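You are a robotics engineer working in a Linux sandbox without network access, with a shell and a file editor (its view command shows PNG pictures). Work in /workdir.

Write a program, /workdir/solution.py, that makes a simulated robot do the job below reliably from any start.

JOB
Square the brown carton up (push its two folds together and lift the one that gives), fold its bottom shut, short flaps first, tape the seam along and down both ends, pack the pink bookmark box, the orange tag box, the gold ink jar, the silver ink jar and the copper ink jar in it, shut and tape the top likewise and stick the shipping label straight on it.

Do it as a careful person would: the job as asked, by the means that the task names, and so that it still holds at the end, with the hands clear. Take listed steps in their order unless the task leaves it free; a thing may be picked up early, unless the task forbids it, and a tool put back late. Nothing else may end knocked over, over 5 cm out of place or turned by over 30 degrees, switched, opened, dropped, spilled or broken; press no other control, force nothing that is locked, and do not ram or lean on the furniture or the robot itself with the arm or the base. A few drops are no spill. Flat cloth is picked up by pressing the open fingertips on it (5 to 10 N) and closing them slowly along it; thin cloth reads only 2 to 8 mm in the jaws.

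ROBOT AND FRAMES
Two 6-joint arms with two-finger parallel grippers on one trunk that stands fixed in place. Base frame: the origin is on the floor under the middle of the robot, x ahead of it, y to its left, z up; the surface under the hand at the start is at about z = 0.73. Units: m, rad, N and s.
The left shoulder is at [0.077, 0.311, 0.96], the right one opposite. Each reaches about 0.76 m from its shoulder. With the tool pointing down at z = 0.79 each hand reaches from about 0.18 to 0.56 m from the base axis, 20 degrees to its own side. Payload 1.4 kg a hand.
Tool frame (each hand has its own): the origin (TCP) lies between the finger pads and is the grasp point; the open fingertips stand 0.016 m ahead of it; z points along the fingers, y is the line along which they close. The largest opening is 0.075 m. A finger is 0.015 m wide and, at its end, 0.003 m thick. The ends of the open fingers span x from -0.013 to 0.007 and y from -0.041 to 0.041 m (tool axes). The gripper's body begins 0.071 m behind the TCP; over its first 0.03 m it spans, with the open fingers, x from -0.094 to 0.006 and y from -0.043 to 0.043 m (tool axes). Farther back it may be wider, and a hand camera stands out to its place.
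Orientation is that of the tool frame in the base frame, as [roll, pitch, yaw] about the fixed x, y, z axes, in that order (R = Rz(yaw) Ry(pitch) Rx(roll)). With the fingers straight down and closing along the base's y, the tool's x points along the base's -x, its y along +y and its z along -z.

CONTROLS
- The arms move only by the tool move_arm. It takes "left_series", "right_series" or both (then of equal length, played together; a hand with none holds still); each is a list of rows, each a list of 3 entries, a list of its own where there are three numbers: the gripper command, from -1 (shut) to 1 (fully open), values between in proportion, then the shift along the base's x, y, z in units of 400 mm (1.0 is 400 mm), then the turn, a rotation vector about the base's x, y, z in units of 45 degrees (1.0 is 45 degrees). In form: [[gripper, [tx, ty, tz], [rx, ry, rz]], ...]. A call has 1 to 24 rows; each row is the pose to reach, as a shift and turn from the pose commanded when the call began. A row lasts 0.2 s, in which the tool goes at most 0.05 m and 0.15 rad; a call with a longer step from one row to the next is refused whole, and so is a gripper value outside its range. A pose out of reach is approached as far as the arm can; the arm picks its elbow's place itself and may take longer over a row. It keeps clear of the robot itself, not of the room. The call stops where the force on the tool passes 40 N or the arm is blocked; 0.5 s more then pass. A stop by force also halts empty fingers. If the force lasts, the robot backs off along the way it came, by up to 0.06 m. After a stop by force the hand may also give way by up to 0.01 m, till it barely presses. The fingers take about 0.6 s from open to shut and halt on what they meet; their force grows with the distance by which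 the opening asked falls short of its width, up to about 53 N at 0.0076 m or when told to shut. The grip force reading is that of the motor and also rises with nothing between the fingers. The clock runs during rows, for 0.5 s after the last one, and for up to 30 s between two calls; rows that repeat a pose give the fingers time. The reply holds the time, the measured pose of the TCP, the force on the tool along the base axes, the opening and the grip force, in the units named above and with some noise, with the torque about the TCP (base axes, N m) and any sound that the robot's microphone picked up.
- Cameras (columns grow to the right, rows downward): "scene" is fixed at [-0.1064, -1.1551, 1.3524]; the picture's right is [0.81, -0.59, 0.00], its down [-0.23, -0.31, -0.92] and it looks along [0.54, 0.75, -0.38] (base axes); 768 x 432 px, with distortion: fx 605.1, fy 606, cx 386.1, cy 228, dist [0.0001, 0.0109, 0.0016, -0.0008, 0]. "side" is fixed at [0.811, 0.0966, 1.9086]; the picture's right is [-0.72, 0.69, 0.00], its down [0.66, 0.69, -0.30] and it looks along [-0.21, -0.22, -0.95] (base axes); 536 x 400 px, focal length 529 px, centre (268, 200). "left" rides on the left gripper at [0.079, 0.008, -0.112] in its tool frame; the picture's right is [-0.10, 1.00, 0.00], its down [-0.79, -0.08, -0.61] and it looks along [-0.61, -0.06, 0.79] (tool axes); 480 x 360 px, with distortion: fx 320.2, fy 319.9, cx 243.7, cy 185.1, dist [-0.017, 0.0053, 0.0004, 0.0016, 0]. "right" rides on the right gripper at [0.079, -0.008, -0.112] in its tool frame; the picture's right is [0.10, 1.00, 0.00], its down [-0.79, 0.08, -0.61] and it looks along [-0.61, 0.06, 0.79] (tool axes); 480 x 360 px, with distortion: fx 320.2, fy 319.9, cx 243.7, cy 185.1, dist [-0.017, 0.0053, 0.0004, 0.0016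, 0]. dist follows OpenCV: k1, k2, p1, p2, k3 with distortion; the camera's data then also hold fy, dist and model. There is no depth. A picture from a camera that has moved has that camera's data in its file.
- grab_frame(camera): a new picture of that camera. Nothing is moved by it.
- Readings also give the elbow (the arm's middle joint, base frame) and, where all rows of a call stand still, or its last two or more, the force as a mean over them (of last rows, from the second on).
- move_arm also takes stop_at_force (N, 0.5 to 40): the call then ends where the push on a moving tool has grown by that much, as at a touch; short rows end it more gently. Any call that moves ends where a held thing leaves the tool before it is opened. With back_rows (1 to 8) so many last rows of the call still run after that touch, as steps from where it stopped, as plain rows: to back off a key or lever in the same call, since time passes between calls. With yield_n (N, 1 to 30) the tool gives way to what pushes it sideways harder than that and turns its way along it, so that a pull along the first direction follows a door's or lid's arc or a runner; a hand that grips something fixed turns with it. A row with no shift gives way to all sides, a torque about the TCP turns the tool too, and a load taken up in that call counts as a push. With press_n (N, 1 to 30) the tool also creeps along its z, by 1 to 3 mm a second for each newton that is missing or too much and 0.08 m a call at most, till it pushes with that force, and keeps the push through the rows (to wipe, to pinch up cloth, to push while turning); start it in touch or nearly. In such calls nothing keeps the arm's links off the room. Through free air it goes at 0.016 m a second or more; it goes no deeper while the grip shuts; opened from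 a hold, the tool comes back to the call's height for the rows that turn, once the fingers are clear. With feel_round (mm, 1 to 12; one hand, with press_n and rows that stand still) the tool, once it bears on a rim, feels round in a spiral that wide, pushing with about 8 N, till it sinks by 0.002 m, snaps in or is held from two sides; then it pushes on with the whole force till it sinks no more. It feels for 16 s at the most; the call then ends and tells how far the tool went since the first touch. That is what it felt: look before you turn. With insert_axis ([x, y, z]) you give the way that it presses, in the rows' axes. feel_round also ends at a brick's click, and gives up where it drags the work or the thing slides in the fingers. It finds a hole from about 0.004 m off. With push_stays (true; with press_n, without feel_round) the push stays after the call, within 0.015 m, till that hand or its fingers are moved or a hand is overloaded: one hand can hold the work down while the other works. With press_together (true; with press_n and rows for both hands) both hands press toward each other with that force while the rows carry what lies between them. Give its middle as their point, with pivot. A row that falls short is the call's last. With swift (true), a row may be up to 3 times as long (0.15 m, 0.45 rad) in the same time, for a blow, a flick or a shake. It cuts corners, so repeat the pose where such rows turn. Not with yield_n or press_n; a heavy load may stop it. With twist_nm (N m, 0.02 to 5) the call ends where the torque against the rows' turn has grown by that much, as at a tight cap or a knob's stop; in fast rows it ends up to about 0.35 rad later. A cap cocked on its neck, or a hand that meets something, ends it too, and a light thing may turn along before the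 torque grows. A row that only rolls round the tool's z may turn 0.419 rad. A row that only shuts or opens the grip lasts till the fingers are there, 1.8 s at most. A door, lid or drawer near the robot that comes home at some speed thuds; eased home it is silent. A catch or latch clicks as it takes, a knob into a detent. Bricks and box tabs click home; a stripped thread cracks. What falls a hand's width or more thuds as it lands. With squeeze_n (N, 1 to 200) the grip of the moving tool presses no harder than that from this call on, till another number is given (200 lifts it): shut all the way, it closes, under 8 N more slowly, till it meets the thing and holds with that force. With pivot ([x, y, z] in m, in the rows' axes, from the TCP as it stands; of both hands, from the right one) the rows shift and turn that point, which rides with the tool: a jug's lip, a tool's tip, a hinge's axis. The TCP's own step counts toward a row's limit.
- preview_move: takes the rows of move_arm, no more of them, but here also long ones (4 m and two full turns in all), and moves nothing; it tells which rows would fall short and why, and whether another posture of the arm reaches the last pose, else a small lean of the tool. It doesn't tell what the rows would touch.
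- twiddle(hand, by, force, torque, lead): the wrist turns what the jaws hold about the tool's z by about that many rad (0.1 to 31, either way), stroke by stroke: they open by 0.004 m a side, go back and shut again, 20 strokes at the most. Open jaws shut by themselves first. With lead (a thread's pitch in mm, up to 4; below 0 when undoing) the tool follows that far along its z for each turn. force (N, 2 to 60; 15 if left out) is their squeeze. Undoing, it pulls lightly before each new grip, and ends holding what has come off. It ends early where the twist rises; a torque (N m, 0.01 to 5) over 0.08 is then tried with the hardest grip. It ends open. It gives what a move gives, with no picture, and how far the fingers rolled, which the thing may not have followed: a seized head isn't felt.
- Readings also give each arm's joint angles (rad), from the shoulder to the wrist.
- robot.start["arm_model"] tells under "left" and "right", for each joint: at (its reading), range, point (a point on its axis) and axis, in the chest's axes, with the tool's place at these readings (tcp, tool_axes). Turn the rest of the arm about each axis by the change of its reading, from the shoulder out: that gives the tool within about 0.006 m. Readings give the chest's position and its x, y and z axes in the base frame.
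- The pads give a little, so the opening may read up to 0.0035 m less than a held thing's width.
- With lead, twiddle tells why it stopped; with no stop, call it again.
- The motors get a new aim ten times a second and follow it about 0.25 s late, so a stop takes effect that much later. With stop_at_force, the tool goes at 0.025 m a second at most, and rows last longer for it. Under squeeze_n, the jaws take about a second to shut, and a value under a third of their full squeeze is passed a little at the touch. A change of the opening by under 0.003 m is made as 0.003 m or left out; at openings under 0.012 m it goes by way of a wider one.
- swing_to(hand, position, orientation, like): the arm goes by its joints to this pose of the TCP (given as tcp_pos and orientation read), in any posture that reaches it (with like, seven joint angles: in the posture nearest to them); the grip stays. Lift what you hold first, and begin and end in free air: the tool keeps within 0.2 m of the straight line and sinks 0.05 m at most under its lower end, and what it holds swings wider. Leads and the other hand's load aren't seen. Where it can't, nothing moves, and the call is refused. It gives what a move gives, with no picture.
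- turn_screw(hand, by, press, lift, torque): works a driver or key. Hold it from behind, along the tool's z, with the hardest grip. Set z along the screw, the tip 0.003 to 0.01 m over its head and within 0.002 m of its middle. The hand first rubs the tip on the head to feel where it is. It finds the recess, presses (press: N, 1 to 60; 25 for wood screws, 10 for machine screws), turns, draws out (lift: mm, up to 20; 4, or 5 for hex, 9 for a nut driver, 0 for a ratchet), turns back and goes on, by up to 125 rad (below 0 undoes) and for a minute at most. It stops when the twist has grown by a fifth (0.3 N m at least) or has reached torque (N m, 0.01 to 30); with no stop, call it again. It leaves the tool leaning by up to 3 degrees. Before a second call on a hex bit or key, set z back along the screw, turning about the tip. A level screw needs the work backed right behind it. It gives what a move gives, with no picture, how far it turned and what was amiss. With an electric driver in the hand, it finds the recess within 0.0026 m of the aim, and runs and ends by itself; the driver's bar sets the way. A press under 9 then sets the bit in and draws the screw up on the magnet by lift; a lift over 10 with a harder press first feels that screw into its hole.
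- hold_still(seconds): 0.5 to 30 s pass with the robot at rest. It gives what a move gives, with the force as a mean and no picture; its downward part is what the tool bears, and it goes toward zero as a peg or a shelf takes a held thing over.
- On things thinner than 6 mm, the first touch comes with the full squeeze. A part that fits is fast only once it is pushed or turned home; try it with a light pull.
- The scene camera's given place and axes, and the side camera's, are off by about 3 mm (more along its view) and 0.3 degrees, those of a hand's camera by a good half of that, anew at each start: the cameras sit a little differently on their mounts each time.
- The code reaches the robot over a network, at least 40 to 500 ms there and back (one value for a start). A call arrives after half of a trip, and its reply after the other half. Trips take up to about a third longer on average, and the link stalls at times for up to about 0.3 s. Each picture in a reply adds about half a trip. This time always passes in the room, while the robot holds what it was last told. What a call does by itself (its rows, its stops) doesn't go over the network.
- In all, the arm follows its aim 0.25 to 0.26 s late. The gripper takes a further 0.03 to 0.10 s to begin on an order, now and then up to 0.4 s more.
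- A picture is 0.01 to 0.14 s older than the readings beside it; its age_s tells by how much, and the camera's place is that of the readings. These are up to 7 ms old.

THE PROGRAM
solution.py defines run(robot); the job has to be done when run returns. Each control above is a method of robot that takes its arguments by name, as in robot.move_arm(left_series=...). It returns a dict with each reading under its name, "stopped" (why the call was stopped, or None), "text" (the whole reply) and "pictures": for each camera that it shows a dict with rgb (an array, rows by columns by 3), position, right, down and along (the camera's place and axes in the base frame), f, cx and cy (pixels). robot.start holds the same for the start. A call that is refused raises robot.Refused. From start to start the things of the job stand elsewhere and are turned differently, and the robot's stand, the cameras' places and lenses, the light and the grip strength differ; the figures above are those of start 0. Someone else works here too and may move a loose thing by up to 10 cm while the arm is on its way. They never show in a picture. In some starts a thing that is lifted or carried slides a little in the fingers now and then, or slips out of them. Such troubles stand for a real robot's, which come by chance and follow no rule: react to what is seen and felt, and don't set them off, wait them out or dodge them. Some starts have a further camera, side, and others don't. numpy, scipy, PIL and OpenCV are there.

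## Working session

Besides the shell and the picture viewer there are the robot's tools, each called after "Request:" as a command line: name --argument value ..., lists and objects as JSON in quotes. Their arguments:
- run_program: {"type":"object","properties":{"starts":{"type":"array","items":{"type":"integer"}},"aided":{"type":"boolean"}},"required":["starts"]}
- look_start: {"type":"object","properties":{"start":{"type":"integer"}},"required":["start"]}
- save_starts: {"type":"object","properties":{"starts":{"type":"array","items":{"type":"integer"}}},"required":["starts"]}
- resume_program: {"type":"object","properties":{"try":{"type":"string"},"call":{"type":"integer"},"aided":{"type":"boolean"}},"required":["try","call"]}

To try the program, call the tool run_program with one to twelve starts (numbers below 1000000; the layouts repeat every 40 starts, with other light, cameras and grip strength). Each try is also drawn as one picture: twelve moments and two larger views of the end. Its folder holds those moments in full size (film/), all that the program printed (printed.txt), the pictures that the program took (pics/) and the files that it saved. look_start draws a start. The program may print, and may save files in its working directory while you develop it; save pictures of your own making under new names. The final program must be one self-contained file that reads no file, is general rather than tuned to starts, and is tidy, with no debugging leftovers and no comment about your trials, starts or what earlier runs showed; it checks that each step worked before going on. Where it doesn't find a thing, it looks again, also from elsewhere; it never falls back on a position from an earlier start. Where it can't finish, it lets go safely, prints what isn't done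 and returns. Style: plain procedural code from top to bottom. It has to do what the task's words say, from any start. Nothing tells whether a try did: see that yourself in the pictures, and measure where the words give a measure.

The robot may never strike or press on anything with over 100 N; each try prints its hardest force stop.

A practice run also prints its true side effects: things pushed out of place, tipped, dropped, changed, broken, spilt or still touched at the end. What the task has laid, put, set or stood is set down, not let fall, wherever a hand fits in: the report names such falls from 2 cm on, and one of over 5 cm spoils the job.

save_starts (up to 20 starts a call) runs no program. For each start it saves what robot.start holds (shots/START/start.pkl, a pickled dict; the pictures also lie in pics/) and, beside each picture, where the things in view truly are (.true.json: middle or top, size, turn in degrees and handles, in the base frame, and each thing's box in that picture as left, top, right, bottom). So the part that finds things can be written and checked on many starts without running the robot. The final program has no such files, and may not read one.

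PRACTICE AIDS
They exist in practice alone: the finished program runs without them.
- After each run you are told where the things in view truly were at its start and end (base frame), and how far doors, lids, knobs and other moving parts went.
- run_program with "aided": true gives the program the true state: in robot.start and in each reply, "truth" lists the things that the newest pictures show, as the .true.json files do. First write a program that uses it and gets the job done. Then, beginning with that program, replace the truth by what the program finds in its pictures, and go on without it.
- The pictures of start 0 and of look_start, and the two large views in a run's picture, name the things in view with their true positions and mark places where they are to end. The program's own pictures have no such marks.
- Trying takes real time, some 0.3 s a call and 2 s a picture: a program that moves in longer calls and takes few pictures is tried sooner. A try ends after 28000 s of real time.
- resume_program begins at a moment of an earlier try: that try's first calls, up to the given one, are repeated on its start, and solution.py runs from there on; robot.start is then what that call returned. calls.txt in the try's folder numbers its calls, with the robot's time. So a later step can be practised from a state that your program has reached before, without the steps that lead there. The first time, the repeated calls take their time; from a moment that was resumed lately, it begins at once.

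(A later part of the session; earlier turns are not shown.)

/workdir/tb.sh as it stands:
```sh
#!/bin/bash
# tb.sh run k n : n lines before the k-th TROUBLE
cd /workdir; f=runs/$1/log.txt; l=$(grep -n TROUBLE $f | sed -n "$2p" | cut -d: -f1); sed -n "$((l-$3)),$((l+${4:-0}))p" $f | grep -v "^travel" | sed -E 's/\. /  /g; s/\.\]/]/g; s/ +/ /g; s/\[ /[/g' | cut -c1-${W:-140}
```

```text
truly, parts that move: brown carton left wall turns from 90 (shut) to 0 (open) degrees: 2 at the start, 2 to 135 on the way, 88.2 at the end; brown carton left bottom flap turns from 90 (shut) to 0 (open) degrees: 0 at the start, 0 to 98.4 on the way, 89.7 at the end; brown carton front bottom flap turns from 90 (shut) to 0 (open) degrees: 0 at the start, -0.6 to 90.3 on the way, 90 at the end; brown carton left top flap turns from 90 (shut) to 0 (open) degrees: 0 at the start, -2.8 to 172 on the way, 92.3 at the end; brown carton front top flap turns from 90 (shut) to 0 (open) degrees: 0 at the start, 0 to 90.4 on the way, 90.2 at the end; brown carton back wall turns from 90 (shut) to 0 (open) degrees: 178 at the start, 45 to 178 on the way, 91.8 at the end; brown carton back bottom flap turns from 90 (shut) to 0 (open) degrees: 0 at the start, -3.1 to 90.2 on the way, 90 at the end; brown carton back top flap turns from 90 (shut) to 0 (open) degrees: 0 at the start, -0.4 to 90.1 on the way, 89.8 at the end
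While packing the silver ink jar: the silver ink jar was moved.
The carton is packed, taped and labelled.

start 492: the program ran to its end; ended at 2009 s after 928 calls; force stops 0; side effects: none; picture: runs/132_start492/film.png
truly, at the start (base frame, m): brown carton middle [0.498, -0.062, 0.732], turned -77.0 degrees; pink bookmark box middle [0.433, 0.177, 0.746], turned -86.0 degrees; brown carton inside top [0.454, -0.072, 0.808], turned -77.0 degrees; orange tag box middle [0.518, 0.183, 0.75], turned -86.0 degrees; gold ink jar middle [0.592, 0.252, 0.754], turned -86.0 degrees; silver ink jar middle [0.596, 0.188, 0.754], turned -86.0 degrees; copper ink jar middle [0.6, 0.124, 0.754], turned -86.0 degrees; shipping label middle [0.707, 0.145, 0.805], turned -105.0 degrees; brown carton left bottom flap middle [0.407, -0.047, 0.738], turned to 0.0 degrees (shut 90.0, open 0.0); brown carton front bottom flap middle [0.411, -0.082, 0.732], turned to 0.0 degrees (shut 90.0, open 0.0); brown carton left wall middle [0.49, -0.028, 0.738], turned to 2.0 degrees (shut 90.0, open 0.0); brown carton back bottom flap middle [0.445, -0.228, 0.741], turned to 0.0 degrees (shut 90.0, open 0.0); brown carton right bottom flap middle [0.457, -0.261, 0.734], turned to -0.0 degrees (shut 90.0, open 0.0); brown carton back wall middle [0.532, -0.208, 0.741], turned to 178.0 degrees (shut 90.0, open 0.0); brown carton left top flap middle [0.573, -0.008, 0.738], turned to 0.0 degrees (shut 90.0, open 0.0); brown carton front top flap middle [0.584, -0.042, 0.732], turned to 0.0 degrees (shut 90.0, open 0.0)
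truly, at the end (base frame, m): brown carton middle [0.511, -0.147, 0.782], turned -47.0 degrees; pink bookmark box middle [0.494, -0.191, 0.749], turned -47.0 degrees; brown carton inside top [0.454, -0.199, 0.738], turned -47.0 degrees; orange tag box middle [0.463, -0.254, 0.753], turned -48.0 degrees; gold ink jar middle [0.523, -0.238, 0.781], turned 168.0 degrees; silver ink jar middle [0.492, -0.202, 0.781], turned 122.0 degrees; copper ink jar middle [0.473, -0.266, 0.789], turned 174.0 degrees; shipping label middle [0.483, -0.18, 0.835], turned -136.0 degrees; brown carton back top flap middle [0.429, -0.229, 0.833], turned to 89.8 degrees (shut 90.0, open 0.0); brown carton back wall middle [0.401, -0.255, 0.782], turned to 91.9 degrees (shut 90.0, open 0.0); brown carton right top flap middle [0.505, -0.256, 0.829], turned to 89.8 degrees (shut 90.0, open 0.0); brown carton right wall middle [0.531, -0.283, 0.782], turned to 88.1 degrees (shut 90.0, open 0.0); brown carton front top flap middle [0.483, -0.173, 0.833], turned to 90.1 degrees (shut 90.0, open 0.0); red tape gun middle [0.558, -0.427, 0.759], turned -3.0 degrees; brown carton left top flap middle [0.407, -0.146, 0.827], turned to 93.7 degrees (shut 90.0, open 0.0); brown carton back bottom flap middle [0.429, -0.229, 0.732], turned to 90.0 degrees (shut 90.0, open 0.0)
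truly, parts that move: brown carton left bottom flap turns from 90 (shut) to 0 (open) degrees: 0 at the start, -1.2 to 97.9 on the way, 89.7 at the end; brown carton front bottom flap turns from 90 (shut) to 0 (open) degrees: 0 at the start, -0.2 to 90.3 on the way, 90 at the end; brown carton left wall turns from 90 (shut) to 0 (open) degrees: 2 at the start, 2 to 135 on the way, 88.1 at the end; brown carton back bottom flap turns from 90 (shut) to 0 (open) degrees: 0 at the start, -6.2 to 90.3 on the way, 90 at the end; brown carton right bottom flap turns from 90 (shut) to 0 (open) degrees: -0 at the start, -4.1 to 172 on the way, 89.7 at the end; brown carton back wall turns from 90 (shut) to 0 (open) degrees: 178 at the start, 45 to 178 on the way, 91.9 at the end; brown carton left top flap turns from 90 (shut) to 0 (open) degrees: 0 at the start, -4.5 to 172 on the way, 93.7 at the end; brown carton front top flap turns from 90 (shut) to 0 (open) degrees: 0 at the start, -2.3 to 90.3 on the way, 90.1 at the end
While packing the gold ink jar: the gold ink jar was moved.
The carton is packed, taped and labelled.

start 493: the program ran to its end; ended at 1688 s after 849 calls; force stops 0; side effects: none; picture: runs/132_start493/film.png
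truly, at the start (base frame, m): pink bookmark box middle [0.331, 0.064, 0.746], turned -90.0 degrees; brown carton inside top [0.341, -0.18, 0.808], turned -96.0 degrees; orange tag box middle [0.416, 0.065, 0.75], turned -90.0 degrees; gold ink jar middle [0.494, 0.13, 0.754], turned -90.0 degrees; silver ink jar middle [0.494, 0.066, 0.754], turned -90.0 degrees; copper ink jar middle [0.495, 0.002, 0.754], turned -90.0 degrees; shipping label middle [0.622, -0.008, 0.805], turned -106.0 degrees; brown carton left wall middle [0.389, -0.15, 0.738], turned to 2.0 degrees (shut 90.0, open 0.0); brown carton left bottom flap middle [0.305, -0.141, 0.738], turned to 0.0 degrees (shut 90.0, open 0.0); brown carton front bottom flap middle [0.297, -0.176, 0.732], turned to 0.0 degrees (shut 90.0, open 0.0); brown carton left top flap middle [0.474, -0.159, 0.738], turned to 0.0 degrees (shut 90.0, open 0.0); brown carton front top flap middle [0.474, -0.194, 0.732], turned to 0.0 degrees (shut 90.0, open 0.0); brown carton back wall middle [0.37, -0.334, 0.741], turned to 178.0 degrees (shut 90.0, open 0.0); brown carton back bottom flap middle [0.282, -0.325, 0.741], turned to 0.0 degrees (shut 90.0, open 0.0); brown carton right wall middle [0.366, -0.369, 0.734], turned to 2.0 degrees (shut 90.0, open 0.0); brown carton right bottom flap middle [0.282, -0.36, 0.734], turned to -0.0 degrees (shut 90.0, open 0.0)
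truly, at the end (base frame, m): brown carton middle [0.488, -0.15, 0.782], turned -50.0 degrees; pink bookmark box middle [0.473, -0.193, 0.749], turned 131.0 degrees; orange tag box middle [0.434, -0.252, 0.753], turned -51.0 degrees; gold ink jar middle [0.501, -0.245, 0.781], turned 170.0 degrees; shipping label middle [0.448, -0.182, 0.835], turned -140.0 degrees; brown carton back top flap middle [0.403, -0.229, 0.833], turned to 89.8 degrees (shut 90.0, open 0.0); brown carton right top flap middle [0.477, -0.259, 0.829], turned to 89.8 degrees (shut 90.0, open 0.0); brown carton back wall middle [0.374, -0.253, 0.782], turned to 92.3 degrees (shut 90.0, open 0.0); brown carton right wall middle [0.503, -0.288, 0.782], turned to 87.7 degrees (shut 90.0, open 0.0); brown carton front top flap middle [0.459, -0.175, 0.833], turned to 90.1 degrees (shut 90.0, open 0.0); red tape gun middle [0.482, -0.625, 0.759], turned 23.0 degrees; brown carton left top flap middle [0.385, -0.144, 0.828], turned to 92.3 degrees (shut 90.0, open 0.0); brown carton back bottom flap middle [0.403, -0.229, 0.732], turned to 90.0 degrees (shut 90.0, open 0.0); orange t-shirt middle [0.651, 0.303, 0.766], its own corners (two of the hem, then the upper outer ends) [[0.655, 0.224, 0.735], [0.647, 0.296, 0.735], [0.749, 0.352, 0.735], [0.574, 0.248, 0.735]], the middle of its top edge [0.674, 0.387, 0.739], 21% lying open; shirt basket middle [0.66, 0.3, 0.772], turned 0.0 degrees; brown carton left wall middle [0.359, -0.116, 0.782], turned to 87.7 degrees (shut 90.0, open 0.0)
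truly, parts that move: brown carton left wall turns from 90 (shut) to 0 (open) degrees: 2 at the start, 2 to 135 on the way, 87.7 at the end; brown carton left bottom flap turns from 90 (shut) to 0 (open) degrees: 0 at the start, 0 to 98.3 on the way, 89.7 at the end; brown carton front bottom flap turns from 90 (shut) to 0 (open) degrees: 0 at the start, 0 to 90.3 on the way, 90.1 at the end; brown carton left top flap turns from 90 (shut) to 0 (open) degrees: 0 at the start, -2.7 to 172 on the way, 92.3 at the end; brown carton front top flap turns from 90 (shut) to 0 (open) degrees: 0 at the start, 0 to 90.3 on the way, 90.1 at the end; brown carton back wall turns from 90 (shut) to 0 (open) degrees: 178 at the start, 45 to 178 on the way, 92.3 at the end; brown carton back bottom flap turns from 90 (shut) to 0 (open) degrees: 0 at the start, -8.9 to 90.3 on the way, 90 at the end; brown carton right wall turns from 90 (shut) to 0 (open) degrees: 2 at the start, 2 to 135 on the way, 87.7 at the end
The carton is packed, taped and labelled.

start 494: the program ran to its end; ended at 1048 s after 444 calls; force stops 0; side effects: none; picture: runs/132_start494/film.png
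truly, at the start (base frame, m): brown carton middle [0.469, -0.074, 0.732], turned -90.0 degrees; pink bookmark box middle [0.387, 0.193, 0.746], turned -88.0 degrees; brown carton inside top [0.424, -0.074, 0.808], turned -90.0 degrees; orange tag box middle [0.471, 0.197, 0.75], turned -88.0 degrees; gold ink jar middle [0.547, 0.264, 0.754], turned -88.0 degrees; silver ink jar middle [0.549, 0.2, 0.754], turned -88.0 degrees; copper ink jar middle [0.552, 0.136, 0.754], turned -88.0 degrees; shipping label middle [0.665, 0.121, 0.805], turned -66.0 degrees; brown carton left bottom flap middle [0.384, -0.039, 0.738], turned to 0.0 degrees (shut 90.0, open 0.0); brown carton front bottom flap middle [0.38, -0.075, 0.732], turned to 0.0 degrees (shut 90.0, open 0.0); brown carton back bottom flap middle [0.381, -0.225, 0.741], turned to 0.0 degrees (shut 90.0, open 0.0); brown carton left wall middle [0.469, -0.039, 0.738], turned to 2.0 degrees (shut 90.0, open 0.0); brown carton right bottom flap middle [0.385, -0.26, 0.734], turned to -0.0 degrees (shut 90.0, open 0.0); brown carton back wall middle [0.47, -0.224, 0.741], turned to 178.0 degrees (shut 90.0, open 0.0); brown carton right wall middle [0.47, -0.259, 0.734], turned to 2.0 degrees (shut 90.0, open 0.0); brown carton left top flap middle [0.554, -0.038, 0.738], turned to 0.0 degrees (shut 90.0, open 0.0)
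truly, at the end (base frame, m): brown carton middle [0.509, -0.143, 0.856], turned 130.0 degrees; pink bookmark box middle [0.387, 0.193, 0.746], turned -88.0 degrees; brown carton inside top [0.451, -0.192, 0.901], turned 130.0 degrees; orange tag box middle [0.471, 0.197, 0.75], turned -88.0 degrees; gold ink jar middle [0.547, 0.264, 0.754], turned -88.0 degrees; silver ink jar middle [0.549, 0.2, 0.754], turned -88.0 degrees; copper ink jar middle [0.552, 0.136, 0.754], turned -88.0 degrees; shipping label middle [0.665, 0.121, 0.805], turned -66.0 degrees; brown carton back wall middle [0.394, -0.244, 0.856], turned to 88.8 degrees (shut 90.0, open 0.0); brown carton back bottom flap middle [0.423, -0.219, 0.907], turned to 90.1 degrees (shut 90.0, open 0.0); brown carton left bottom flap middle [0.498, -0.25, 0.903], turned to 89.9 degrees (shut 90.0, open 0.0); brown carton left wall middle [0.524, -0.279, 0.856], turned to 91.2 degrees (shut 90.0, open 0.0); brown carton back top flap middle [0.393, -0.244, 0.768], turned to -0.7 degrees (shut 90.0, open 0.0); brown carton front bottom flap middle [0.48, -0.167, 0.907], turned to 90.2 degrees (shut 90.0, open 0.0); brown carton right bottom flap middle [0.405, -0.136, 0.901], turned to 94.1 degrees (shut 90.0, open 0.0); order tray middle [0.466, 0.197, 0.735], turned -88.0 degrees
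truly, parts that move: brown carton left bottom flap turns from 90 (shut) to 0 (open) degrees: 0 at the start, 0 to 101.2 on the way, 89.9 at the end; brown carton front bottom flap turns from 90 (shut) to 0 (open) degrees: 0 at the start, 0 to 90.3 on the way, 90.2 at the end; brown carton back bottom flap turns from 90 (shut) to 0 (open) degrees: 0 at the start, -5 to 90.3 on the way, 90.1 at the end; brown carton left wall turns from 90 (shut) to 0 (open) degrees: 2 at the start, 2 to 135 on the way, 91.2 at the end; brown carton right bottom flap turns from 90 (shut) to 0 (open) degrees: -0 at the start, -5.1 to 172 on the way, 94.1 at the end; brown carton back wall turns from 90 (shut) to 0 (open) degrees: 178 at the start, 45 to 178 on the way, 88.8 at the end; brown carton right wall turns from 90 (shut) to 0 (open) degrees: 2 at the start, 2 to 135 on the way, 91.2 at the end; brown carton left top flap turns from 90 (shut) to 0 (open) degrees: 0 at the start, 0 to 0 on the way, 0 at the end
While shutting and taping the bottom: the right arm was stopped on its way.
While shutting and taping the bottom: the tape gun is out of reach.
While shutting and taping the bottom: the tape gun is out of reach.
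While shutting and taping the bottom: the tape gun is out of reach.
While shutting and taping the bottom: the tape gun is out of reach.
While shutting and taping the bottom: the tape gun is out of reach.
Not done: shutting and taping the bottom; turning the carton over; packing the pink bookmark box; packing the orange tag box; packing the gold ink jar; packing the silver ink jar; packing the copper ink jar; shutting and taping the top; taking the label; laying the label on; pressing the label on; putting the tape gun back.

start 495: the program ran to its end; ended at 1715 s after 831 calls; force stops 0; side effects: none; picture: runs/132_start495/film.png
truly, at the start (base frame, m): brown carton middle [0.342, -0.151, 0.732], turned -104.0 degrees; pink bookmark box middle [0.283, 0.087, 0.746], turned -88.0 degrees; brown carton inside top [0.299, -0.14, 0.808], turned -104.0 degrees; orange tag box middle [0.368, 0.089, 0.75], turned -88.0 degrees; gold ink jar middle [0.444, 0.155, 0.754], turned -88.0 degrees; silver ink jar middle [0.445, 0.091, 0.754], turned -88.0 degrees; copper ink jar middle [0.447, 0.027, 0.754], turned -88.0 degrees; shipping label middle [0.596, 0.038, 0.805], turned -91.0 degrees; brown carton left wall middle [0.351, -0.117, 0.738], turned to 2.0 degrees (shut 90.0, open 0.0); brown carton left bottom flap middle [0.268, -0.096, 0.738], turned to 0.0 degrees (shut 90.0, open 0.0); brown carton front bottom flap middle [0.256, -0.13, 0.732], turned to 0.0 degrees (shut 90.0, open 0.0); brown carton left top flap middle [0.433, -0.137, 0.738], turned to 0.0 degrees (shut 90.0, open 0.0); brown carton front top flap middle [0.428, -0.172, 0.732], turned to 0.0 degrees (shut 90.0, open 0.0); brown carton back wall middle [0.306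, -0.296, 0.741], turned to 178.0 degrees (shut 90.0, open 0.0); brown carton back bottom flap middle [0.22, -0.275, 0.741], turned to 0.0 degrees (shut 90.0, open 0.0); brown carton back top flap middle [0.393, -0.318, 0.741], turned to 0.0 degrees (shut 90.0, open 0.0)
truly, at the end (base frame, m): brown carton middle [0.493, -0.132, 0.782], turned -49.0 degrees; pink bookmark box middle [0.472, -0.178, 0.749], turned 130.0 degrees; brown carton inside top [0.435, -0.183, 0.738], turned -49.0 degrees; orange tag box middle [0.439, -0.234, 0.753], turned 131.0 degrees; silver ink jar middle [0.476, -0.189, 0.781], turned 55.0 degrees; shipping label middle [0.455, -0.164, 0.835], turned -138.0 degrees; brown carton back top flap middle [0.408, -0.211, 0.833], turned to 89.8 degrees (shut 90.0, open 0.0); brown carton right top flap middle [0.484, -0.24, 0.829], turned to 89.9 degrees (shut 90.0, open 0.0); brown carton back wall middle [0.379, -0.236, 0.782], turned to 91.3 degrees (shut 90.0, open 0.0); red tape gun middle [0.425, -0.571, 0.759], turned -1.0 degrees; brown carton right wall middle [0.509, -0.268, 0.782], turned to 88.7 degrees (shut 90.0, open 0.0); orange t-shirt middle [0.601, 0.353, 0.766], its own corners (two of the hem, then the upper outer ends) [[0.605, 0.274, 0.735], [0.597, 0.346, 0.735], [0.699, 0.402, 0.735], [0.524, 0.298, 0.735]], the middle of its top edge [0.624, 0.437, 0.739], 21% lying open; brown carton front top flap middle [0.464, -0.158, 0.833], turned to 90.2 degrees (shut 90.0, open 0.0); shirt basket middle [0.61, 0.35, 0.772], turned 0.0 degrees; brown carton left top flap middle [0.388, -0.128, 0.828], turned to 92.3 degrees (shut 90.0, open 0.0); brown carton back bottom flap middle [0.408, -0.211, 0.732], turned to 90.0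 degrees (shut 90.0, open 0.0)
truly, parts that move: brown carton left wall turns from 90 (shut) to 0 (open) degrees: 2 at the start, 2 to 135 on the way, 88.7 at the end; brown carton left bottom flap turns from 90 (shut) to 0 (open) degrees: 0 at the start, 0 to 94.1 on the way, 89.7 at the end; brown carton front bottom flap turns from 90 (shut) to 0 (open) degrees: 0 at the start, -0.4 to 90.3 on the way, 90 at the end; brown carton left top flap turns from 90 (shut) to 0 (open) degrees: 0 at the start, -4 to 172 on the way, 92.3 at the end; brown carton front top flap turns from 90 (shut) to 0 (open) degrees: 0 at the start, 0 to 90.3 on the way, 90.2 at the end; brown carton back wall turns from 90 (shut) to 0 (open) degrees: 178 at the start, 45 to 178 on the way, 91.3 at the end; brown carton back bottom flap turns from 90 (shut) to 0 (open) degrees: 0 at the start, -3.9 to 90.2 on the way, 90 at the end; brown carton back top flap turns from 90 (shut) to 0 (open) degrees: 0 at the start, -3 to 90.1 on the way, 89.8 at the end
The carton is packed, taped and labelled.
```

```bash
cd /workdir && cp /tmp/clean131.py /workdir/fallback131.py && W=170 ./tb.sh 132_start484 6 20 30 | head -80
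```

```text
 #843 l [383 -152 833] e [-6 -7 -3] F [-2 1 13] w51.5/0 
 press 0 [1 1 -3]
 #844 l [382 -152 832] e [-6 -7 -3] F [-0 0 11] w51.5/0 
 press 0 [1 0 -3]
 #845 r [509 -233 855] e [-6 3 -12] F [0 -1 -2] w0.0/10 
 see #847 0 ['sc', 'ri'] found 0.90 [435 -202 783] yaw 136 open 90 [90 90 90 90 88 90 92 88] ERR [-3 2 1] rot [-0 0 0] open 0 flaps [90 90 90 90 90 92 89 90]
MARK shut 848
 #849 r [408 -635 798] e [-3 -1 0] F [-0 -1 1] w50.0/0 
 #850 r [408 -635 798] e [-4 -1 0] F [-1 -0 1] w50.0/0 
 #851 r [414 -631 799] e [3 3 1] F [-3 6 0] w50.0/0 
 fit gun [0.4557 -0.5626 44.2668] found 0.85 doubt 1.7 [('right', 1176)] ERR -6 -3 -1
 #853 r [417 -632 755] e [1 4 -3] F [-2 2 2] w50.0/0 
 #854 r [417 -633 741] e [1 4 -2] F [-2 1 1] w50.0/0 
 #855 r [415 -635 742] e [-1 2 -1] F [-2 4 1] w50.0/0 
 #856 r [417 -637 744] e [1 -1 1] F [-2 4 2] w21.7/58 
 #857 r [415 -634 775] e [-0 3 -8] F [-0 0 -6] w21.7/58 
 #858 r [477 -521 807] e [27 -21 27] F [2 -0 -1] w0.0/40 stopped in row 24 (right hand): the held thing left the tool; the comm
 #859 l [386 -152 835] e [-2 -6 -1] F [-0 0 9] w51.5/0 
TROUBLE 859 the right arm was stopped on its way
 #860 r [474 -550 992] e [-0 -0 -0] F [0 -0 0] w0.0/40 
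 #861 r [474 -549 1025] e [-0 0 4] F [-0 -0 -2] w0.0/40 
 #862 l [388 -154 838] e [-2 -5 -2] F [-0 -2 9] w66.5/1 
 #863 l [364 -122 881] e [-1 2 -9] F [2 -2 -1] w66.5/0 
 #864 l [365 -121 890] e [-1 2 -10] F [1 -0 -2] w66.5/0 
 #865 l [384 361 986] e [-1 3 -4] F [4 -0 1] w66.5/0 
 #866 r [358 -438 988] e [-1 1 -2] F [-1 -1 -2] w0.0/41 
STEP shutting and taping the top 866 1841.4
aim right 0.0 [0.28 0.32 -0.91] 0.36
 #867 r [368 -281 1025] e [-2 1 -2] F [1 0 1] w0.0/40 
 #869 r [358 -438 987] e [-1 1 -3] F [-2 1 -1] w0.0/40 
aim left 0.0 [0.23 -0.77 -0.59] 0.44
 #870 l [362 14 1012] e [-3 0 -4] F [-2 2 -3] w0.0/45 
 see #872 0 ['sc', 'le', 'ri'] found 0.90 [436 -202 783] yaw 137 open 89 [90 90 90 90 53 96 52 88] ERR [-5 0 1] rot [0 0 -0] open 0 flaps [90 90 90 90 53 92 52 88]
 #873 l [384 361 984] e [-1 3 -6] F [3 0 2] w0.0/44 
 fit gun [0.4467 -0.5394 100.6508] found 0.17 doubt 11.3 [('scene', 191), ('side', 140)] ERR 1 9 20
 fit gun [0.4433 -0.5491 334.8836] found 0.10 doubt 21.4 [('side', 224), ('scene', 197)] ERR -3 -0 -106
 fit gun [0.4633 -0.5388 57.4369] found 0.13 doubt 5.7 [('scene', 152), ('side', 79)] ERR 17 10 -24
aim right 0.3 [0.18 -0.11 -0.98] 0.34
 #876 r [399 -557 935] e [-0 2 -1] F [-4 1 -2] w0.0/40 
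 fit gun [0.4437 -0.5527 74.3852] found 0.25 doubt 2.5 [('right', 732)] ERR -2 -4 -7
 fit gun [0.4421 -0.5519 213.0843] found 0.21 doubt 19.7 [('right', 251), ('side', 210)] ERR -4 -3 132
 fit gun [0.4544 -0.5215 73.6442] found 0.15 doubt 3.1 [('right', 539)] ERR 8 27 -7
```

```bash
cd /workdir && W=170 ./tb.sh 132_start494 1 25 20 | head -70; cat src/gun.py
```

```text
 edge 5 past 11 sunk 15 True
 #334 r [374 -107 901] e [0 -7 0] F [-2 2 -2] w21.9/55 
 near 0.009 [6 -5 0] F [-3 -0 -2]
 #335 r [375 -106 896] e [1 -6 2] F [-3 3 -2] w21.9/55 
 ! heard: rip
 near 0.015 [6 -3 2] F [-4 0 -2]
 #336 r [376 -105 886] e [3 -5 2] F [-2 3 -3] w21.9/55 
 ! heard: rip
 near 0.025 [6 -1 2] F [-4 0 -3]
 #337 r [376 -105 876] e [2 -5 4] F [-2 3 -1] w21.9/55 
 near 0.037 [5 -2 4] F [-4 1 -1]
 #338 r [376 -105 863] e [2 -6 5] F [-3 3 -2] w21.9/55 
 ! heard: rip
 near 0.05 [6 -2 5] F [-4 -0 -2]
 #339 r [373 -99 862] e [1 -3 3] F [-0 -3 -5] w21.9/55 
 #340 r [342 -62 875] e [1 -1 2] F [1 -3 -5] w21.9/55 
 #341 r [344 -62 964] e [3 -0 1] F [1 -0 -6] w21.9/55 
 ! heard: snap
 #342 l [469 -119 932] e [3 3 -13] F [1 -0 -2] w0.0/30 
heard ripripripripripripripripripripripripsnap
 #343 l [382 357 989] e [-3 -1 -1] F [3 -1 1] w0.0/31 
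 #344 r [644 -317 1049] e [243 307 266] F [-6 0 -7] w21.9/55 
 #345 r [569 -531 855] e [168 94 72] F [1 -0 -1] w0.0/38 stopped in row 11 (right hand): the held thing left the tool; the comm
TROUBLE 345 the right arm was stopped on its way
 #346 r [569 -530 855] e [-1 1 -0] F [0 0 -0] w0.0/38 
 #347 r [569 -529 876] e [-0 2 -9] F [1 -1 -2] w0.0/38 
 #348 l [381 358 989] e [-4 1 -1] F [2 0 2] w0.0/31 
 #349 l [384 359 1019] e [-1 2 -1] F [-3 -1 -2] w0.0/30 
 #350 l [382 359 989] e [-3 1 -1] F [3 1 2] w0.0/30 
 #351 r [356 -441 990] e [-3 -1 -0] F [2 -3 1] w0.0/38 
STEP shutting and taping the bottom 351 785.2
aim right 0.3 [0.44 0.38 -0.81] 0.36
 #352 r [352 -287 1080] e [-2 2 -0] F [2 -2 0] w0.0/38 
 #354 r [358 -439 988] e [-1 0 -2] F [-3 -0 -1] w0.0/38 
aim left 0.0 [0.26 -0.79 -0.56] 0.44
 #355 l [366 22 1078] e [-1 -3 -1] F [-2 2 -2] w0.0/31 
 see #357 0 ['sc', 'le', 'ri'] found 0.76 [455 -192 857] yaw -50 open 90 [88 84 88 33 1 0 -0 0] ERR [3 1 1] rot [0 -0 -0] open -1 flaps [90 90 90 94 0 0 -1 -0]
 #358 l [384 356 989] e [-1 -1 -1] F [4 0 2] w0.0/30 


# ---------------------------------------------------------------- the tape gun

ROLLER, ROLLER_RADIUS = vec(0.104, -0.051, 0), 0.012
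GUN_BALLS = np.array([[0, 0, 0, 0.056], [0.104, -0.051, 0.013, 0.014], [0.104, -0.051, -0.013, 0.014], [0.08, -0.035, 0, 0.024]]
                     + [[x, -0.025, 0, 0.018] for x in (-0.125, -0.15, -0.175)])


def lying_gun(x):
    """The gun's frame: the roll's middle, x along the handle to the nose, z along the roll's axis."""
    return placed(x, TABLE + 0.029)


def gun_hold(side, slant, tilt=0):
    """The tool's pose on the handle, in the gun's frame, clear of the roll; its camera is toward the nose where side is 1."""
    return tip_at(vec(-0.1 if slant < -20 * side else -0.08, -0.025, 0) - 0.016 * rot(EX, tilt) @ EZ, rot(EX, tilt) @ rot(EY, -slant) @ frame(-EZ, side * EX))


def gun_at(roller, toward, lean):
    """The gun in use: its handle leans from upright by lean, toward the end where the tape is torn off."""
    G = rot(cross(toward, EZ), lean) @ np.stack([-EZ, toward, cross(toward, EZ)], 1)
    return roller - G @ ROLLER, G


def beyond(outer, inner):
    """The frame in which inner is the pose that outer is in the base frame."""
    R = outer[1] @ inner[1].T
    return outer[0] - R @ inner[0], R


def grasp_gun(side, slant, tilt=0):
    """Takes the gun by its handle and lifts it a little, unless it has been moved. Taken with a tilt, it comes to lie square in the fingers."""
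    open_to('right', 0.05)
    travel('right', shifted(within(lying_gun(S['at']['gun']), gun_hold(side, slant, tilt)), 0.055 * EZ))
    settle('right', tries=1)
    if not recheck('gun', 'right'):
        return False
    start = within(lying_gun(S['at']['gun']), gun_hold(side, slant, tilt))
    must(room('right', *shifted(start, 0.055 * EZ)) > 0.05, 'the tape gun is out of reach')
    go('right', shifted(start, 0.015 * EZ), step=0.02)
    go('right', start, step=0.005)
    settle('right', tries=1)
    must(0.015 < grip('right', 0, rows=5, squeeze_n=200) < 0.028 + abs(tilt) / 4000, 'the fingers missed the tape gun')
    S['hold'], S['taken']['right'] = beyond((np.zeros(3), np.eye(3)), gun_hold(side, slant)), ('gun', start)
    S['held']['right'] = np.c_[S['hold'][0] + GUN_BALLS[:, :3] @ S['hold'][1].T, GUN_BALLS[:, 3]]
    S['load']['right'] = np.r_[S['hold'][0] + S['hold'][1] @ vec(-0.01, -0.015, 0), 4.5]
    S['things'].pop('gun')
    must(go('right', shifted(start, (0.04 + abs(tilt) / 1000) * EZ), step=0.015), 'the tape gun slipped from the fingers')
    return True


def drop_gun(x):
    """Lays the gun down at a place and turn."""
    end = beyond(lying_gun(x), S['hold'])
    travel('right', shifted(end, 0.04 * EZ))
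    go('right', shifted(end, 0.012 * EZ), step=0.02)
    S['load']['right'] = np.zeros(4)
    go('right', end, step=0.004)
    grip('right', 0.05)
    let_off('right')
    go('right', shifted(end, 0.055 * EZ))
    note('gun', x)


def taping_room(x):
    """How far the joints stay from their ends when the gun is lifted from a place with the hold for taping."""
    return room('right', *shifted(within(lying_gun(x), gun_hold(1, 22)), 0.055 * EZ))


def shift_gun(x):
    """Brings the gun to a place and turn, unless it lies about there; where no one hold will do for the whole turn, in stages."""
    if 'gun' not in S['things']:
        seek('gun', [picture(name) for name in S['fixed']])
    for _ in range(6):
        now, boxes, ways = S['at']['gun'], obstacles('gun')[1:], []
        turn = wrap(x[2] - now[2])
        if np.linalg.norm((now - x)[:2]) < 0.02 and abs(turn) < 8 and (taping_room(now) > 0.1 or x is S['home']):
            return
        for extra, rest in [(0, 0)] + [(15 + abs(rest) / 10, rest) for rest in range(-120, 121, 20) if 0 < abs(rest) < abs(turn) - 10]:
            there = lying_gun(x - rest * EZ)
            if not rest or (gaps(there[0] + GUN_BALLS[:, :3] @ there[1].T, boxes) - GUN_BALLS[:, 3]).min() > 0.02:
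                for hold in [(side, slant, tilt) for side in (-1, 1) for slant in (-30, -15, 0, 12, 22, 32, 45) for tilt in range(-30, 31, 10) if side > 0 or slant > 0]:
                    ends = within(lying_gun(now), gun_hold(*hold)), within(there, gun_hold(*hold[:2]))
                    ways.append((extra + abs(hold[1] - 22) / 30 + abs(hold[2]) / 3, [shifted(end, rise * EZ) + (hold, rest) for end in ends for rise in (0.005, 0.055)]))
        way, cost = easiest('right', ways, boxes, 0.05)
        log('shift gun', 'cost %.1f' % cost, way[0][2:])
        if cost > 80:
            del S['things']['gun']
            raise Trouble('the tape gun is out of reach')
        if grasp_gun(*way[0][2]):
            drop_gun(x - way[0][3] * EZ)
            recheck('gun', 'right')
    raise Trouble('the tape gun does not come to lie where it should')


def gun_rest():
    """Where the gun lies between its uses, so that it can be taken the right way round for taping."""
    places = [vec(max(0.45 - nearer, S['edge'] + 0.08), min(-0.56 + nearer, bench()[0][1] - 0.31), 45) for nearer in np.arange(0, 0.07, 0.01)]
    return max(places, key=lambda x: min(taping_room(x), 0.3))


def roller_to(place, lean, force, **kw):
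    along = seam(S['carton'], 0)[1]
    if not go('right', beyond(gun_at(place, along, lean), S['hold']) + (force,), **kw):
        raise Trouble('the tape gun was stopped')
    return tip('right') - place


def roll_face(start, ahead, into, stations):
    """Rolls along a face of the carton through stations of distance, lean and force. Gives the start anew, on the face as it was felt."""
    for gone, lean, force in stations:
        miss = roller_to(start + gone * ahead, lean, force * into, step=0.012)
        log('     off %.0f' % (1000 * gone), (1000 * (tip('right') - start - gone * ahead) @ shaft(S['carton'])[0]).round(0))
        must(miss @ into < 0.025, 'the tape gun has left the carton')
        must(miss @ ahead > -0.025, 'the tape gun has caught on the carton')
        start = start + np.sign(miss @ into) * np.clip(abs(miss @ into) - 0.003, 0, 0.008) * into
    return start


def round_edge(edge, ahead, into, lean, force, fall, clear):
    """Creeps on till the roller sinks round an edge by fall, or is clear of it, and gives the start on the next face.
    Close to the edge it presses only with this force, since the soft arm leaps round it and a long leap tears the tape."""
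    for gone in np.arange(-0.018, 0.036, 0.0045):
        close = (tip('right') - edge) @ ahead > -0.015
        sunk = roller_to(edge + gone * ahead, lean, (force if close else 4.5) * into, step=0.012) @ into
        past = (tip('right') - edge) @ ahead
        log('     edge %.0f past %.0f sunk %.0f' % (1000 * gone, 1000 * past, 1000 * sunk), close)
        if sunk > fall or past > clear:
            return edge + past * ahead + ROLLER_RADIUS * into
    raise Trouble('the tape gun did not come round the carton\'s edge')


def tape(end):
    """One stroke: up the far wall, along the seam and down the near wall, where the tape is torn off."""
    must(grasp_gun(1, 22) or grasp_gun(1, 22), 'the tape gun keeps moving')
    middle, along = seam(S['carton'], end)
    S['point']['right'] = S['hold'][0] + S['hold'][1] @ ROLLER
    across = cross(EZ, along)
    start = middle + (LONG / 2 + CARD + ROLLER_RADIUS) * along + 0.004 * across - 0.055 * EZ
    travel('right', beyond(gun_at(vec(*gun_rest()[:2], TABLE + 0.05) + 0.06 * EY, heading(-95), -5), S['hold']))
    travel('right', beyond(gun_at(start + 0.05 * along + 0.005 * EZ, along, -5), S['hold']))
    roller_to(start + 0.03 * along - 0.006 * EZ, -10, 0 * EZ, step=0.02)
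    settle('right', tries=1)
    roller_to(start + 0.01 * along - 0.004 * EZ, -10, 0 * EZ, step=0.008, rest=0)
    S['heard'] = ''
    start = roll_face(start, EZ, -along, [(0.004, -10, 5), (0.019, -10, 5)])
    at_first, S['heard'] = S['heard'], ''
    start = roll_face(start, EZ, -along, [(0.031, -10, 5)])
    must(any(sound in at_first + S['heard'] for sound in ('rip', 'snap')), 'the tape does not take hold')
    start = round_edge(start + 0.055 * EZ, EZ, -along, -9, 2.2, 0.015, 0.015)
    start = roll_face(start + 0.003 * across, -along, -EZ, [(0.007, -3, 5), (0.016, 0, 8), (0.035, 8, 8), (0.07, 10, 8), (0.113, 12, 8)])
    lift_off('left', 0.03 * EZ - 0.01 * along)
    stroke = [beyond(gun_at(middle - s * along + z * EZ, along, lean), S['hold']) for s, z, lean in ((0, 0.012, 12), (0.06, 0.012, 32), (0.12, 0.012, 50), (0.13, -0.06, 54))]
    bear('left', [middle + s * along + 0.058 * across for s in (-0.045, -0.03, -0.015)], 16, [joints('right', *pose) for pose in stroke])
    mark('steady')
    start = roll_face(start, -along, -EZ, [(0.143, 23, 8), (0.173, 35, 8), (0.198, 45, 7)])
    start = round_edge(start - (LONG + 0.005) * along - 0.004 * across, -along, -EZ, 47, 4, 0.007, 1)
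    torn, trailing = 'snap' in S['heard'], 0
    for depth, lean in ((0.009, 50), (0.015, 53), (0.025, 54), (0.037, 54), (0.05, 54)):
        place = start - (depth + trailing) * EZ
        miss = roller_to(place, lean, 5 * along, step=0.012)
        trailing = np.clip(miss[2] - 0.003, 0, 0.015)
        must(max(miss @ along, miss[2]) < 0.025, 'the tape gun did not come round the carton\'s edge')
        log('     near', depth, (1000 * miss @ shaft(S['carton'])[0]).round(0), 'F', (S['last']['right_wrist_force'] @ shaft(S['carton'])[0]).round(0))
    roller_to(place - 0.004 * along, 54, 0 * EZ, rest=0)
    go('right', shifted(goal('right'), 0.015 * EZ - 0.046 * along), step=0.008)
    above = shifted(goal('right'), 0.09 * EZ)
    lifted = go('right', above)
    lift_off('left')
    S['point']['right'] = TIP
    log('heard', S['heard'].replace('None', ''))
    park('left')
    must(lifted or go('right', above), 'the tape gun was stopped')
    drop_gun(gun_rest())
    must(not torn, 'the tape tore')


def tape_shows(view, at, along, across):
    """Whether a strip as wide as the tape stands out by its hue near a place on the carton; None where the view does not show that place."""
    points = at + np.arange(-24, 25)[:, None] * 0.002 * across + vec(-0.004, 0, 0.004)[:, None, None] * along
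    if not in_sight(view, points[1], []).all():
        return None
    hue = sample(view['hues'], pixels(view, points)[0]).mean(0) * vec(1.3, 0.7)
    rises = np.array([[(hue[m + side * np.arange(5, 10)] - hue[m + side * np.arange(14, 19)]).mean(0) for m in range(18, 31)] for side in (-1, 1)])
    return bool((rises[0] * rises[1]).sum(1).max() > 0.07 ** 2)


def check_tape(end):
    """Looks at the seam and at both ends of the carton, each with the nearer hand."""
    (middle, along), views = seam(S['carton'], end), [picture('scene')]
    across = cross(EZ, along)
    for hand, out in (('right', along), ('left', -along)):
        open_to(hand, 0.075)
        aim_camera(hand, middle + LONG / 2 * out - 0.02 * EZ, -out - 0.8 * EZ, 0.27)
        views.append(picture(hand))
        park(hand)
        wall = [tape_shows(views[-1], middle + (LONG / 2 + CARD) * out - depth * EZ, EZ, across) for depth in (0.018, 0.032)]
        log('  tape wall', hand, wall)
        must(False not in wall, 'the tape does not run down both ends')
    top = [[tape_shows(view, middle + s * along, along, across) for view in views] for s in np.linspace(-0.09, 0.09, 7)]
    log('  tape top', top)
    must(sum(False in spot[:2] and True not in spot for spot in top) < 3, 'the tape does not cover the seam')


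def seal(end):
    """Folds the end that is up shut and tapes it."""
    folded = [k for k in 4 * end + np.array([0, 2, 1, 3]) if S['carton']['flaps'][k] >= 25]
    if folded:
        view_carton(folded)
    shift_gun(gun_rest())
    stand(end, 1.2)
    fold_flaps(end)
    mark('shut')
    tape(end)
    view_carton()
    check_tape(end)
```

```bash
cd /workdir && ls runs/132_start484 runs/132_start484/film | head -40; ls runs/132_start484/pics | tail -80 | head -30; W=170 ./tb.sh 132_start494 2 22 5 | cut -c1-170 | tail -30; cat tools/sl.py; python3 tools/sl.py 132 | tail -30
```

```text
runs/132_start484:
calls.txt
film
film.png
log.txt
pics
printed.txt
rec.pkl
solution.py

runs/132_start484/film:
00_0s.png
01_255s.png
02_579s.png
03_1015s.png
04_1289s.png
05_1534s.png
06_1726s.png
07_1974s.png
08_2317s.png
09_2660s.png
10_2964s.png
11_3381s.png
855_scene.json
855_scene.png
878_scene.json
878_scene.png
889_scene.json
889_scene.png
890_right.json
890_right.png
895_right.json
895_right.png
911_right.json
911_right.png
914_scene.json
914_scene.png
915_left.json
915_left.png
917_scene.json
917_scene.png
918_side.json
918_side.png
920_right.json
920_right.png
923_right.json
923_right.png
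925_right.json
925_right.png
928_right.json
928_right.png
931_right.json
931_right.png
aim right 1.0 [0.25 -0.04 -0.97] 0.34
 #363 r [308 -626 892] e [48 96 -38] F [-1 3 -1] w0.0/38 
 #364 r [259 -721 931] e [-1 1 1] F [0 5 -1] w0.0/38 
 fit gun [0.5002 -0.6864 71.9956] found 0.00 doubt 31.3 [('right', 366)] ERR -180 -243 -11
 fit gun [0.5002 -0.6867 103.9354] found 0.00 doubt 29.6 [('right', 385)] ERR -180 -243 21
 fit gun [0.5622 -0.6457 217.2586] found 0.06 doubt 9.8 [('right', 487)] ERR -118 -202 134
aim right 0.7 [0.3 -0.39 -0.87] 0.34
 #366 r [534 -552 922] e [4 4 3] F [-4 4 -1] w0.0/38 
 fit gun [0.6809 -0.4401 81.9865] found 0.83 doubt 2.8 [('side', 187), ('scene', 168)] ERR 1 4 -1
 fit gun [0.6763 -0.4355 144.0452] found 0.63 doubt 11.4 [('side', 191), ('scene', 173)] ERR -3 8 61
 fit gun [0.6685 -0.44 233.4758] found 0.57 doubt 6.7 [('side', 205), ('scene', 175)] ERR -11 4 150
aim right 1.3 [0.43 -0.14 -0.89] 0.34
 #368 r [595 -470 929] e [5 1 10] F [-2 1 1] w0.0/38 
anchor right
 #369 r [595 -470 929] e [5 1 10] F [-2 1 1] w0.0/38 
 fit gun [0.6865 -0.4445 82.1975] found 0.73 doubt 2.1 [('right', 644)] ERR 7 -1 -1
 fit gun [0.6742 -0.4439 229.81 ] found 0.65 doubt 12.5 [('right', 610)] ERR -6 -0 147
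 fit gun [0.6761 -0.4411 199.0491] found 0.62 doubt 11.1 [('right', 576)] ERR -4 3 116
shift gun cost inf ((-1, 12, -30), 0)
TROUBLE 370 the tape gun is out of reach
 #371 r [595 -470 928] e [6 1 9] F [-2 2 1] w0.0/38 
 #372 r [589 -466 939] e [-0 5 -10] F [-0 0 -2] w0.0/38 
 #373 l [380 356 988] e [-5 -1 -2] F [1 0 1] w0.0/30 
 #374 l [386 357 1017] e [1 0 -3] F [-3 0 -2] w0.0/30 
import sys,glob,pickle
sys.path.insert(0,'tools')
import numpy as np
for d in sorted(sum([glob.glob('runs/%s_start*'%a) for a in sys.argv[1:]],[])):
    f=open(d+'/rec.pkl','rb'); pend=None; taken={}
    while True:
        try: r=pickle.load(f)
        except Exception: break
        if r[0]=='move':
            st=r[2].get('stopped') or ''
            if 'left the tool' in st and r[3].get('taken'):
                h,(name,_)=list(r[3]['taken'].items())[0]
                pend=[r[1],name,np.round(r[2][h+'_tcp_pos'],2),0]
        elif pend:
            t=r[5] or []
            t=t['things'] if isinstance(t,dict) else t
            for x in t:
                if x['name'].startswith({'gun':'red tape gun'}.get(pend[1],pend[1])) and 'roll' not in x['name'][4:]:
                    print(d[5:],pend[:3],'->',x['name'],np.round(x['centre'],3),'tilt',x.get('tilt'),'yaw',x.get('yaw')); pend=None; break
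    if pend: print(d[5:],pend[:3],'never seen')
132_start484 [433, 'pink', array([0.42, 0.08, 0.87])] -> pink bookmark box [0.345 0.11  0.746] tilt 0 yaw -98.0
132_start484 [559, 'gold', array([ 0.3 , -0.01,  0.83])] -> gold ink jar [ 0.3   -0.014  0.755] tilt 18 yaw 163.0
132_start484 [654, 'silver', array([ 0.33, -0.04,  0.87])] -> silver ink jar [ 0.316 -0.065  0.75 ] tilt 0 yaw 167.0
132_start484 [858, 'gun', array([ 0.46, -0.55,  1.  ])] -> red tape gun [ 0.445 -0.588  0.779] tilt 90 yaw 81.0
132_start488 [162, 'gun', array([ 0.41, -0.66,  0.82])] -> red tape gun [ 0.509 -0.631  0.759] tilt 0 yaw 41.0
132_start490 [548, 'silver', array([ 0.35, -0.04,  0.87])] -> silver ink jar [ 0.374 -0.048  0.75 ] tilt 90 yaw 151.0
132_start494 [345, 'gun', array([ 0.56, -0.53,  0.86])] -> red tape gun [ 0.68  -0.483  0.759] tilt 0 yaw 83.0
```

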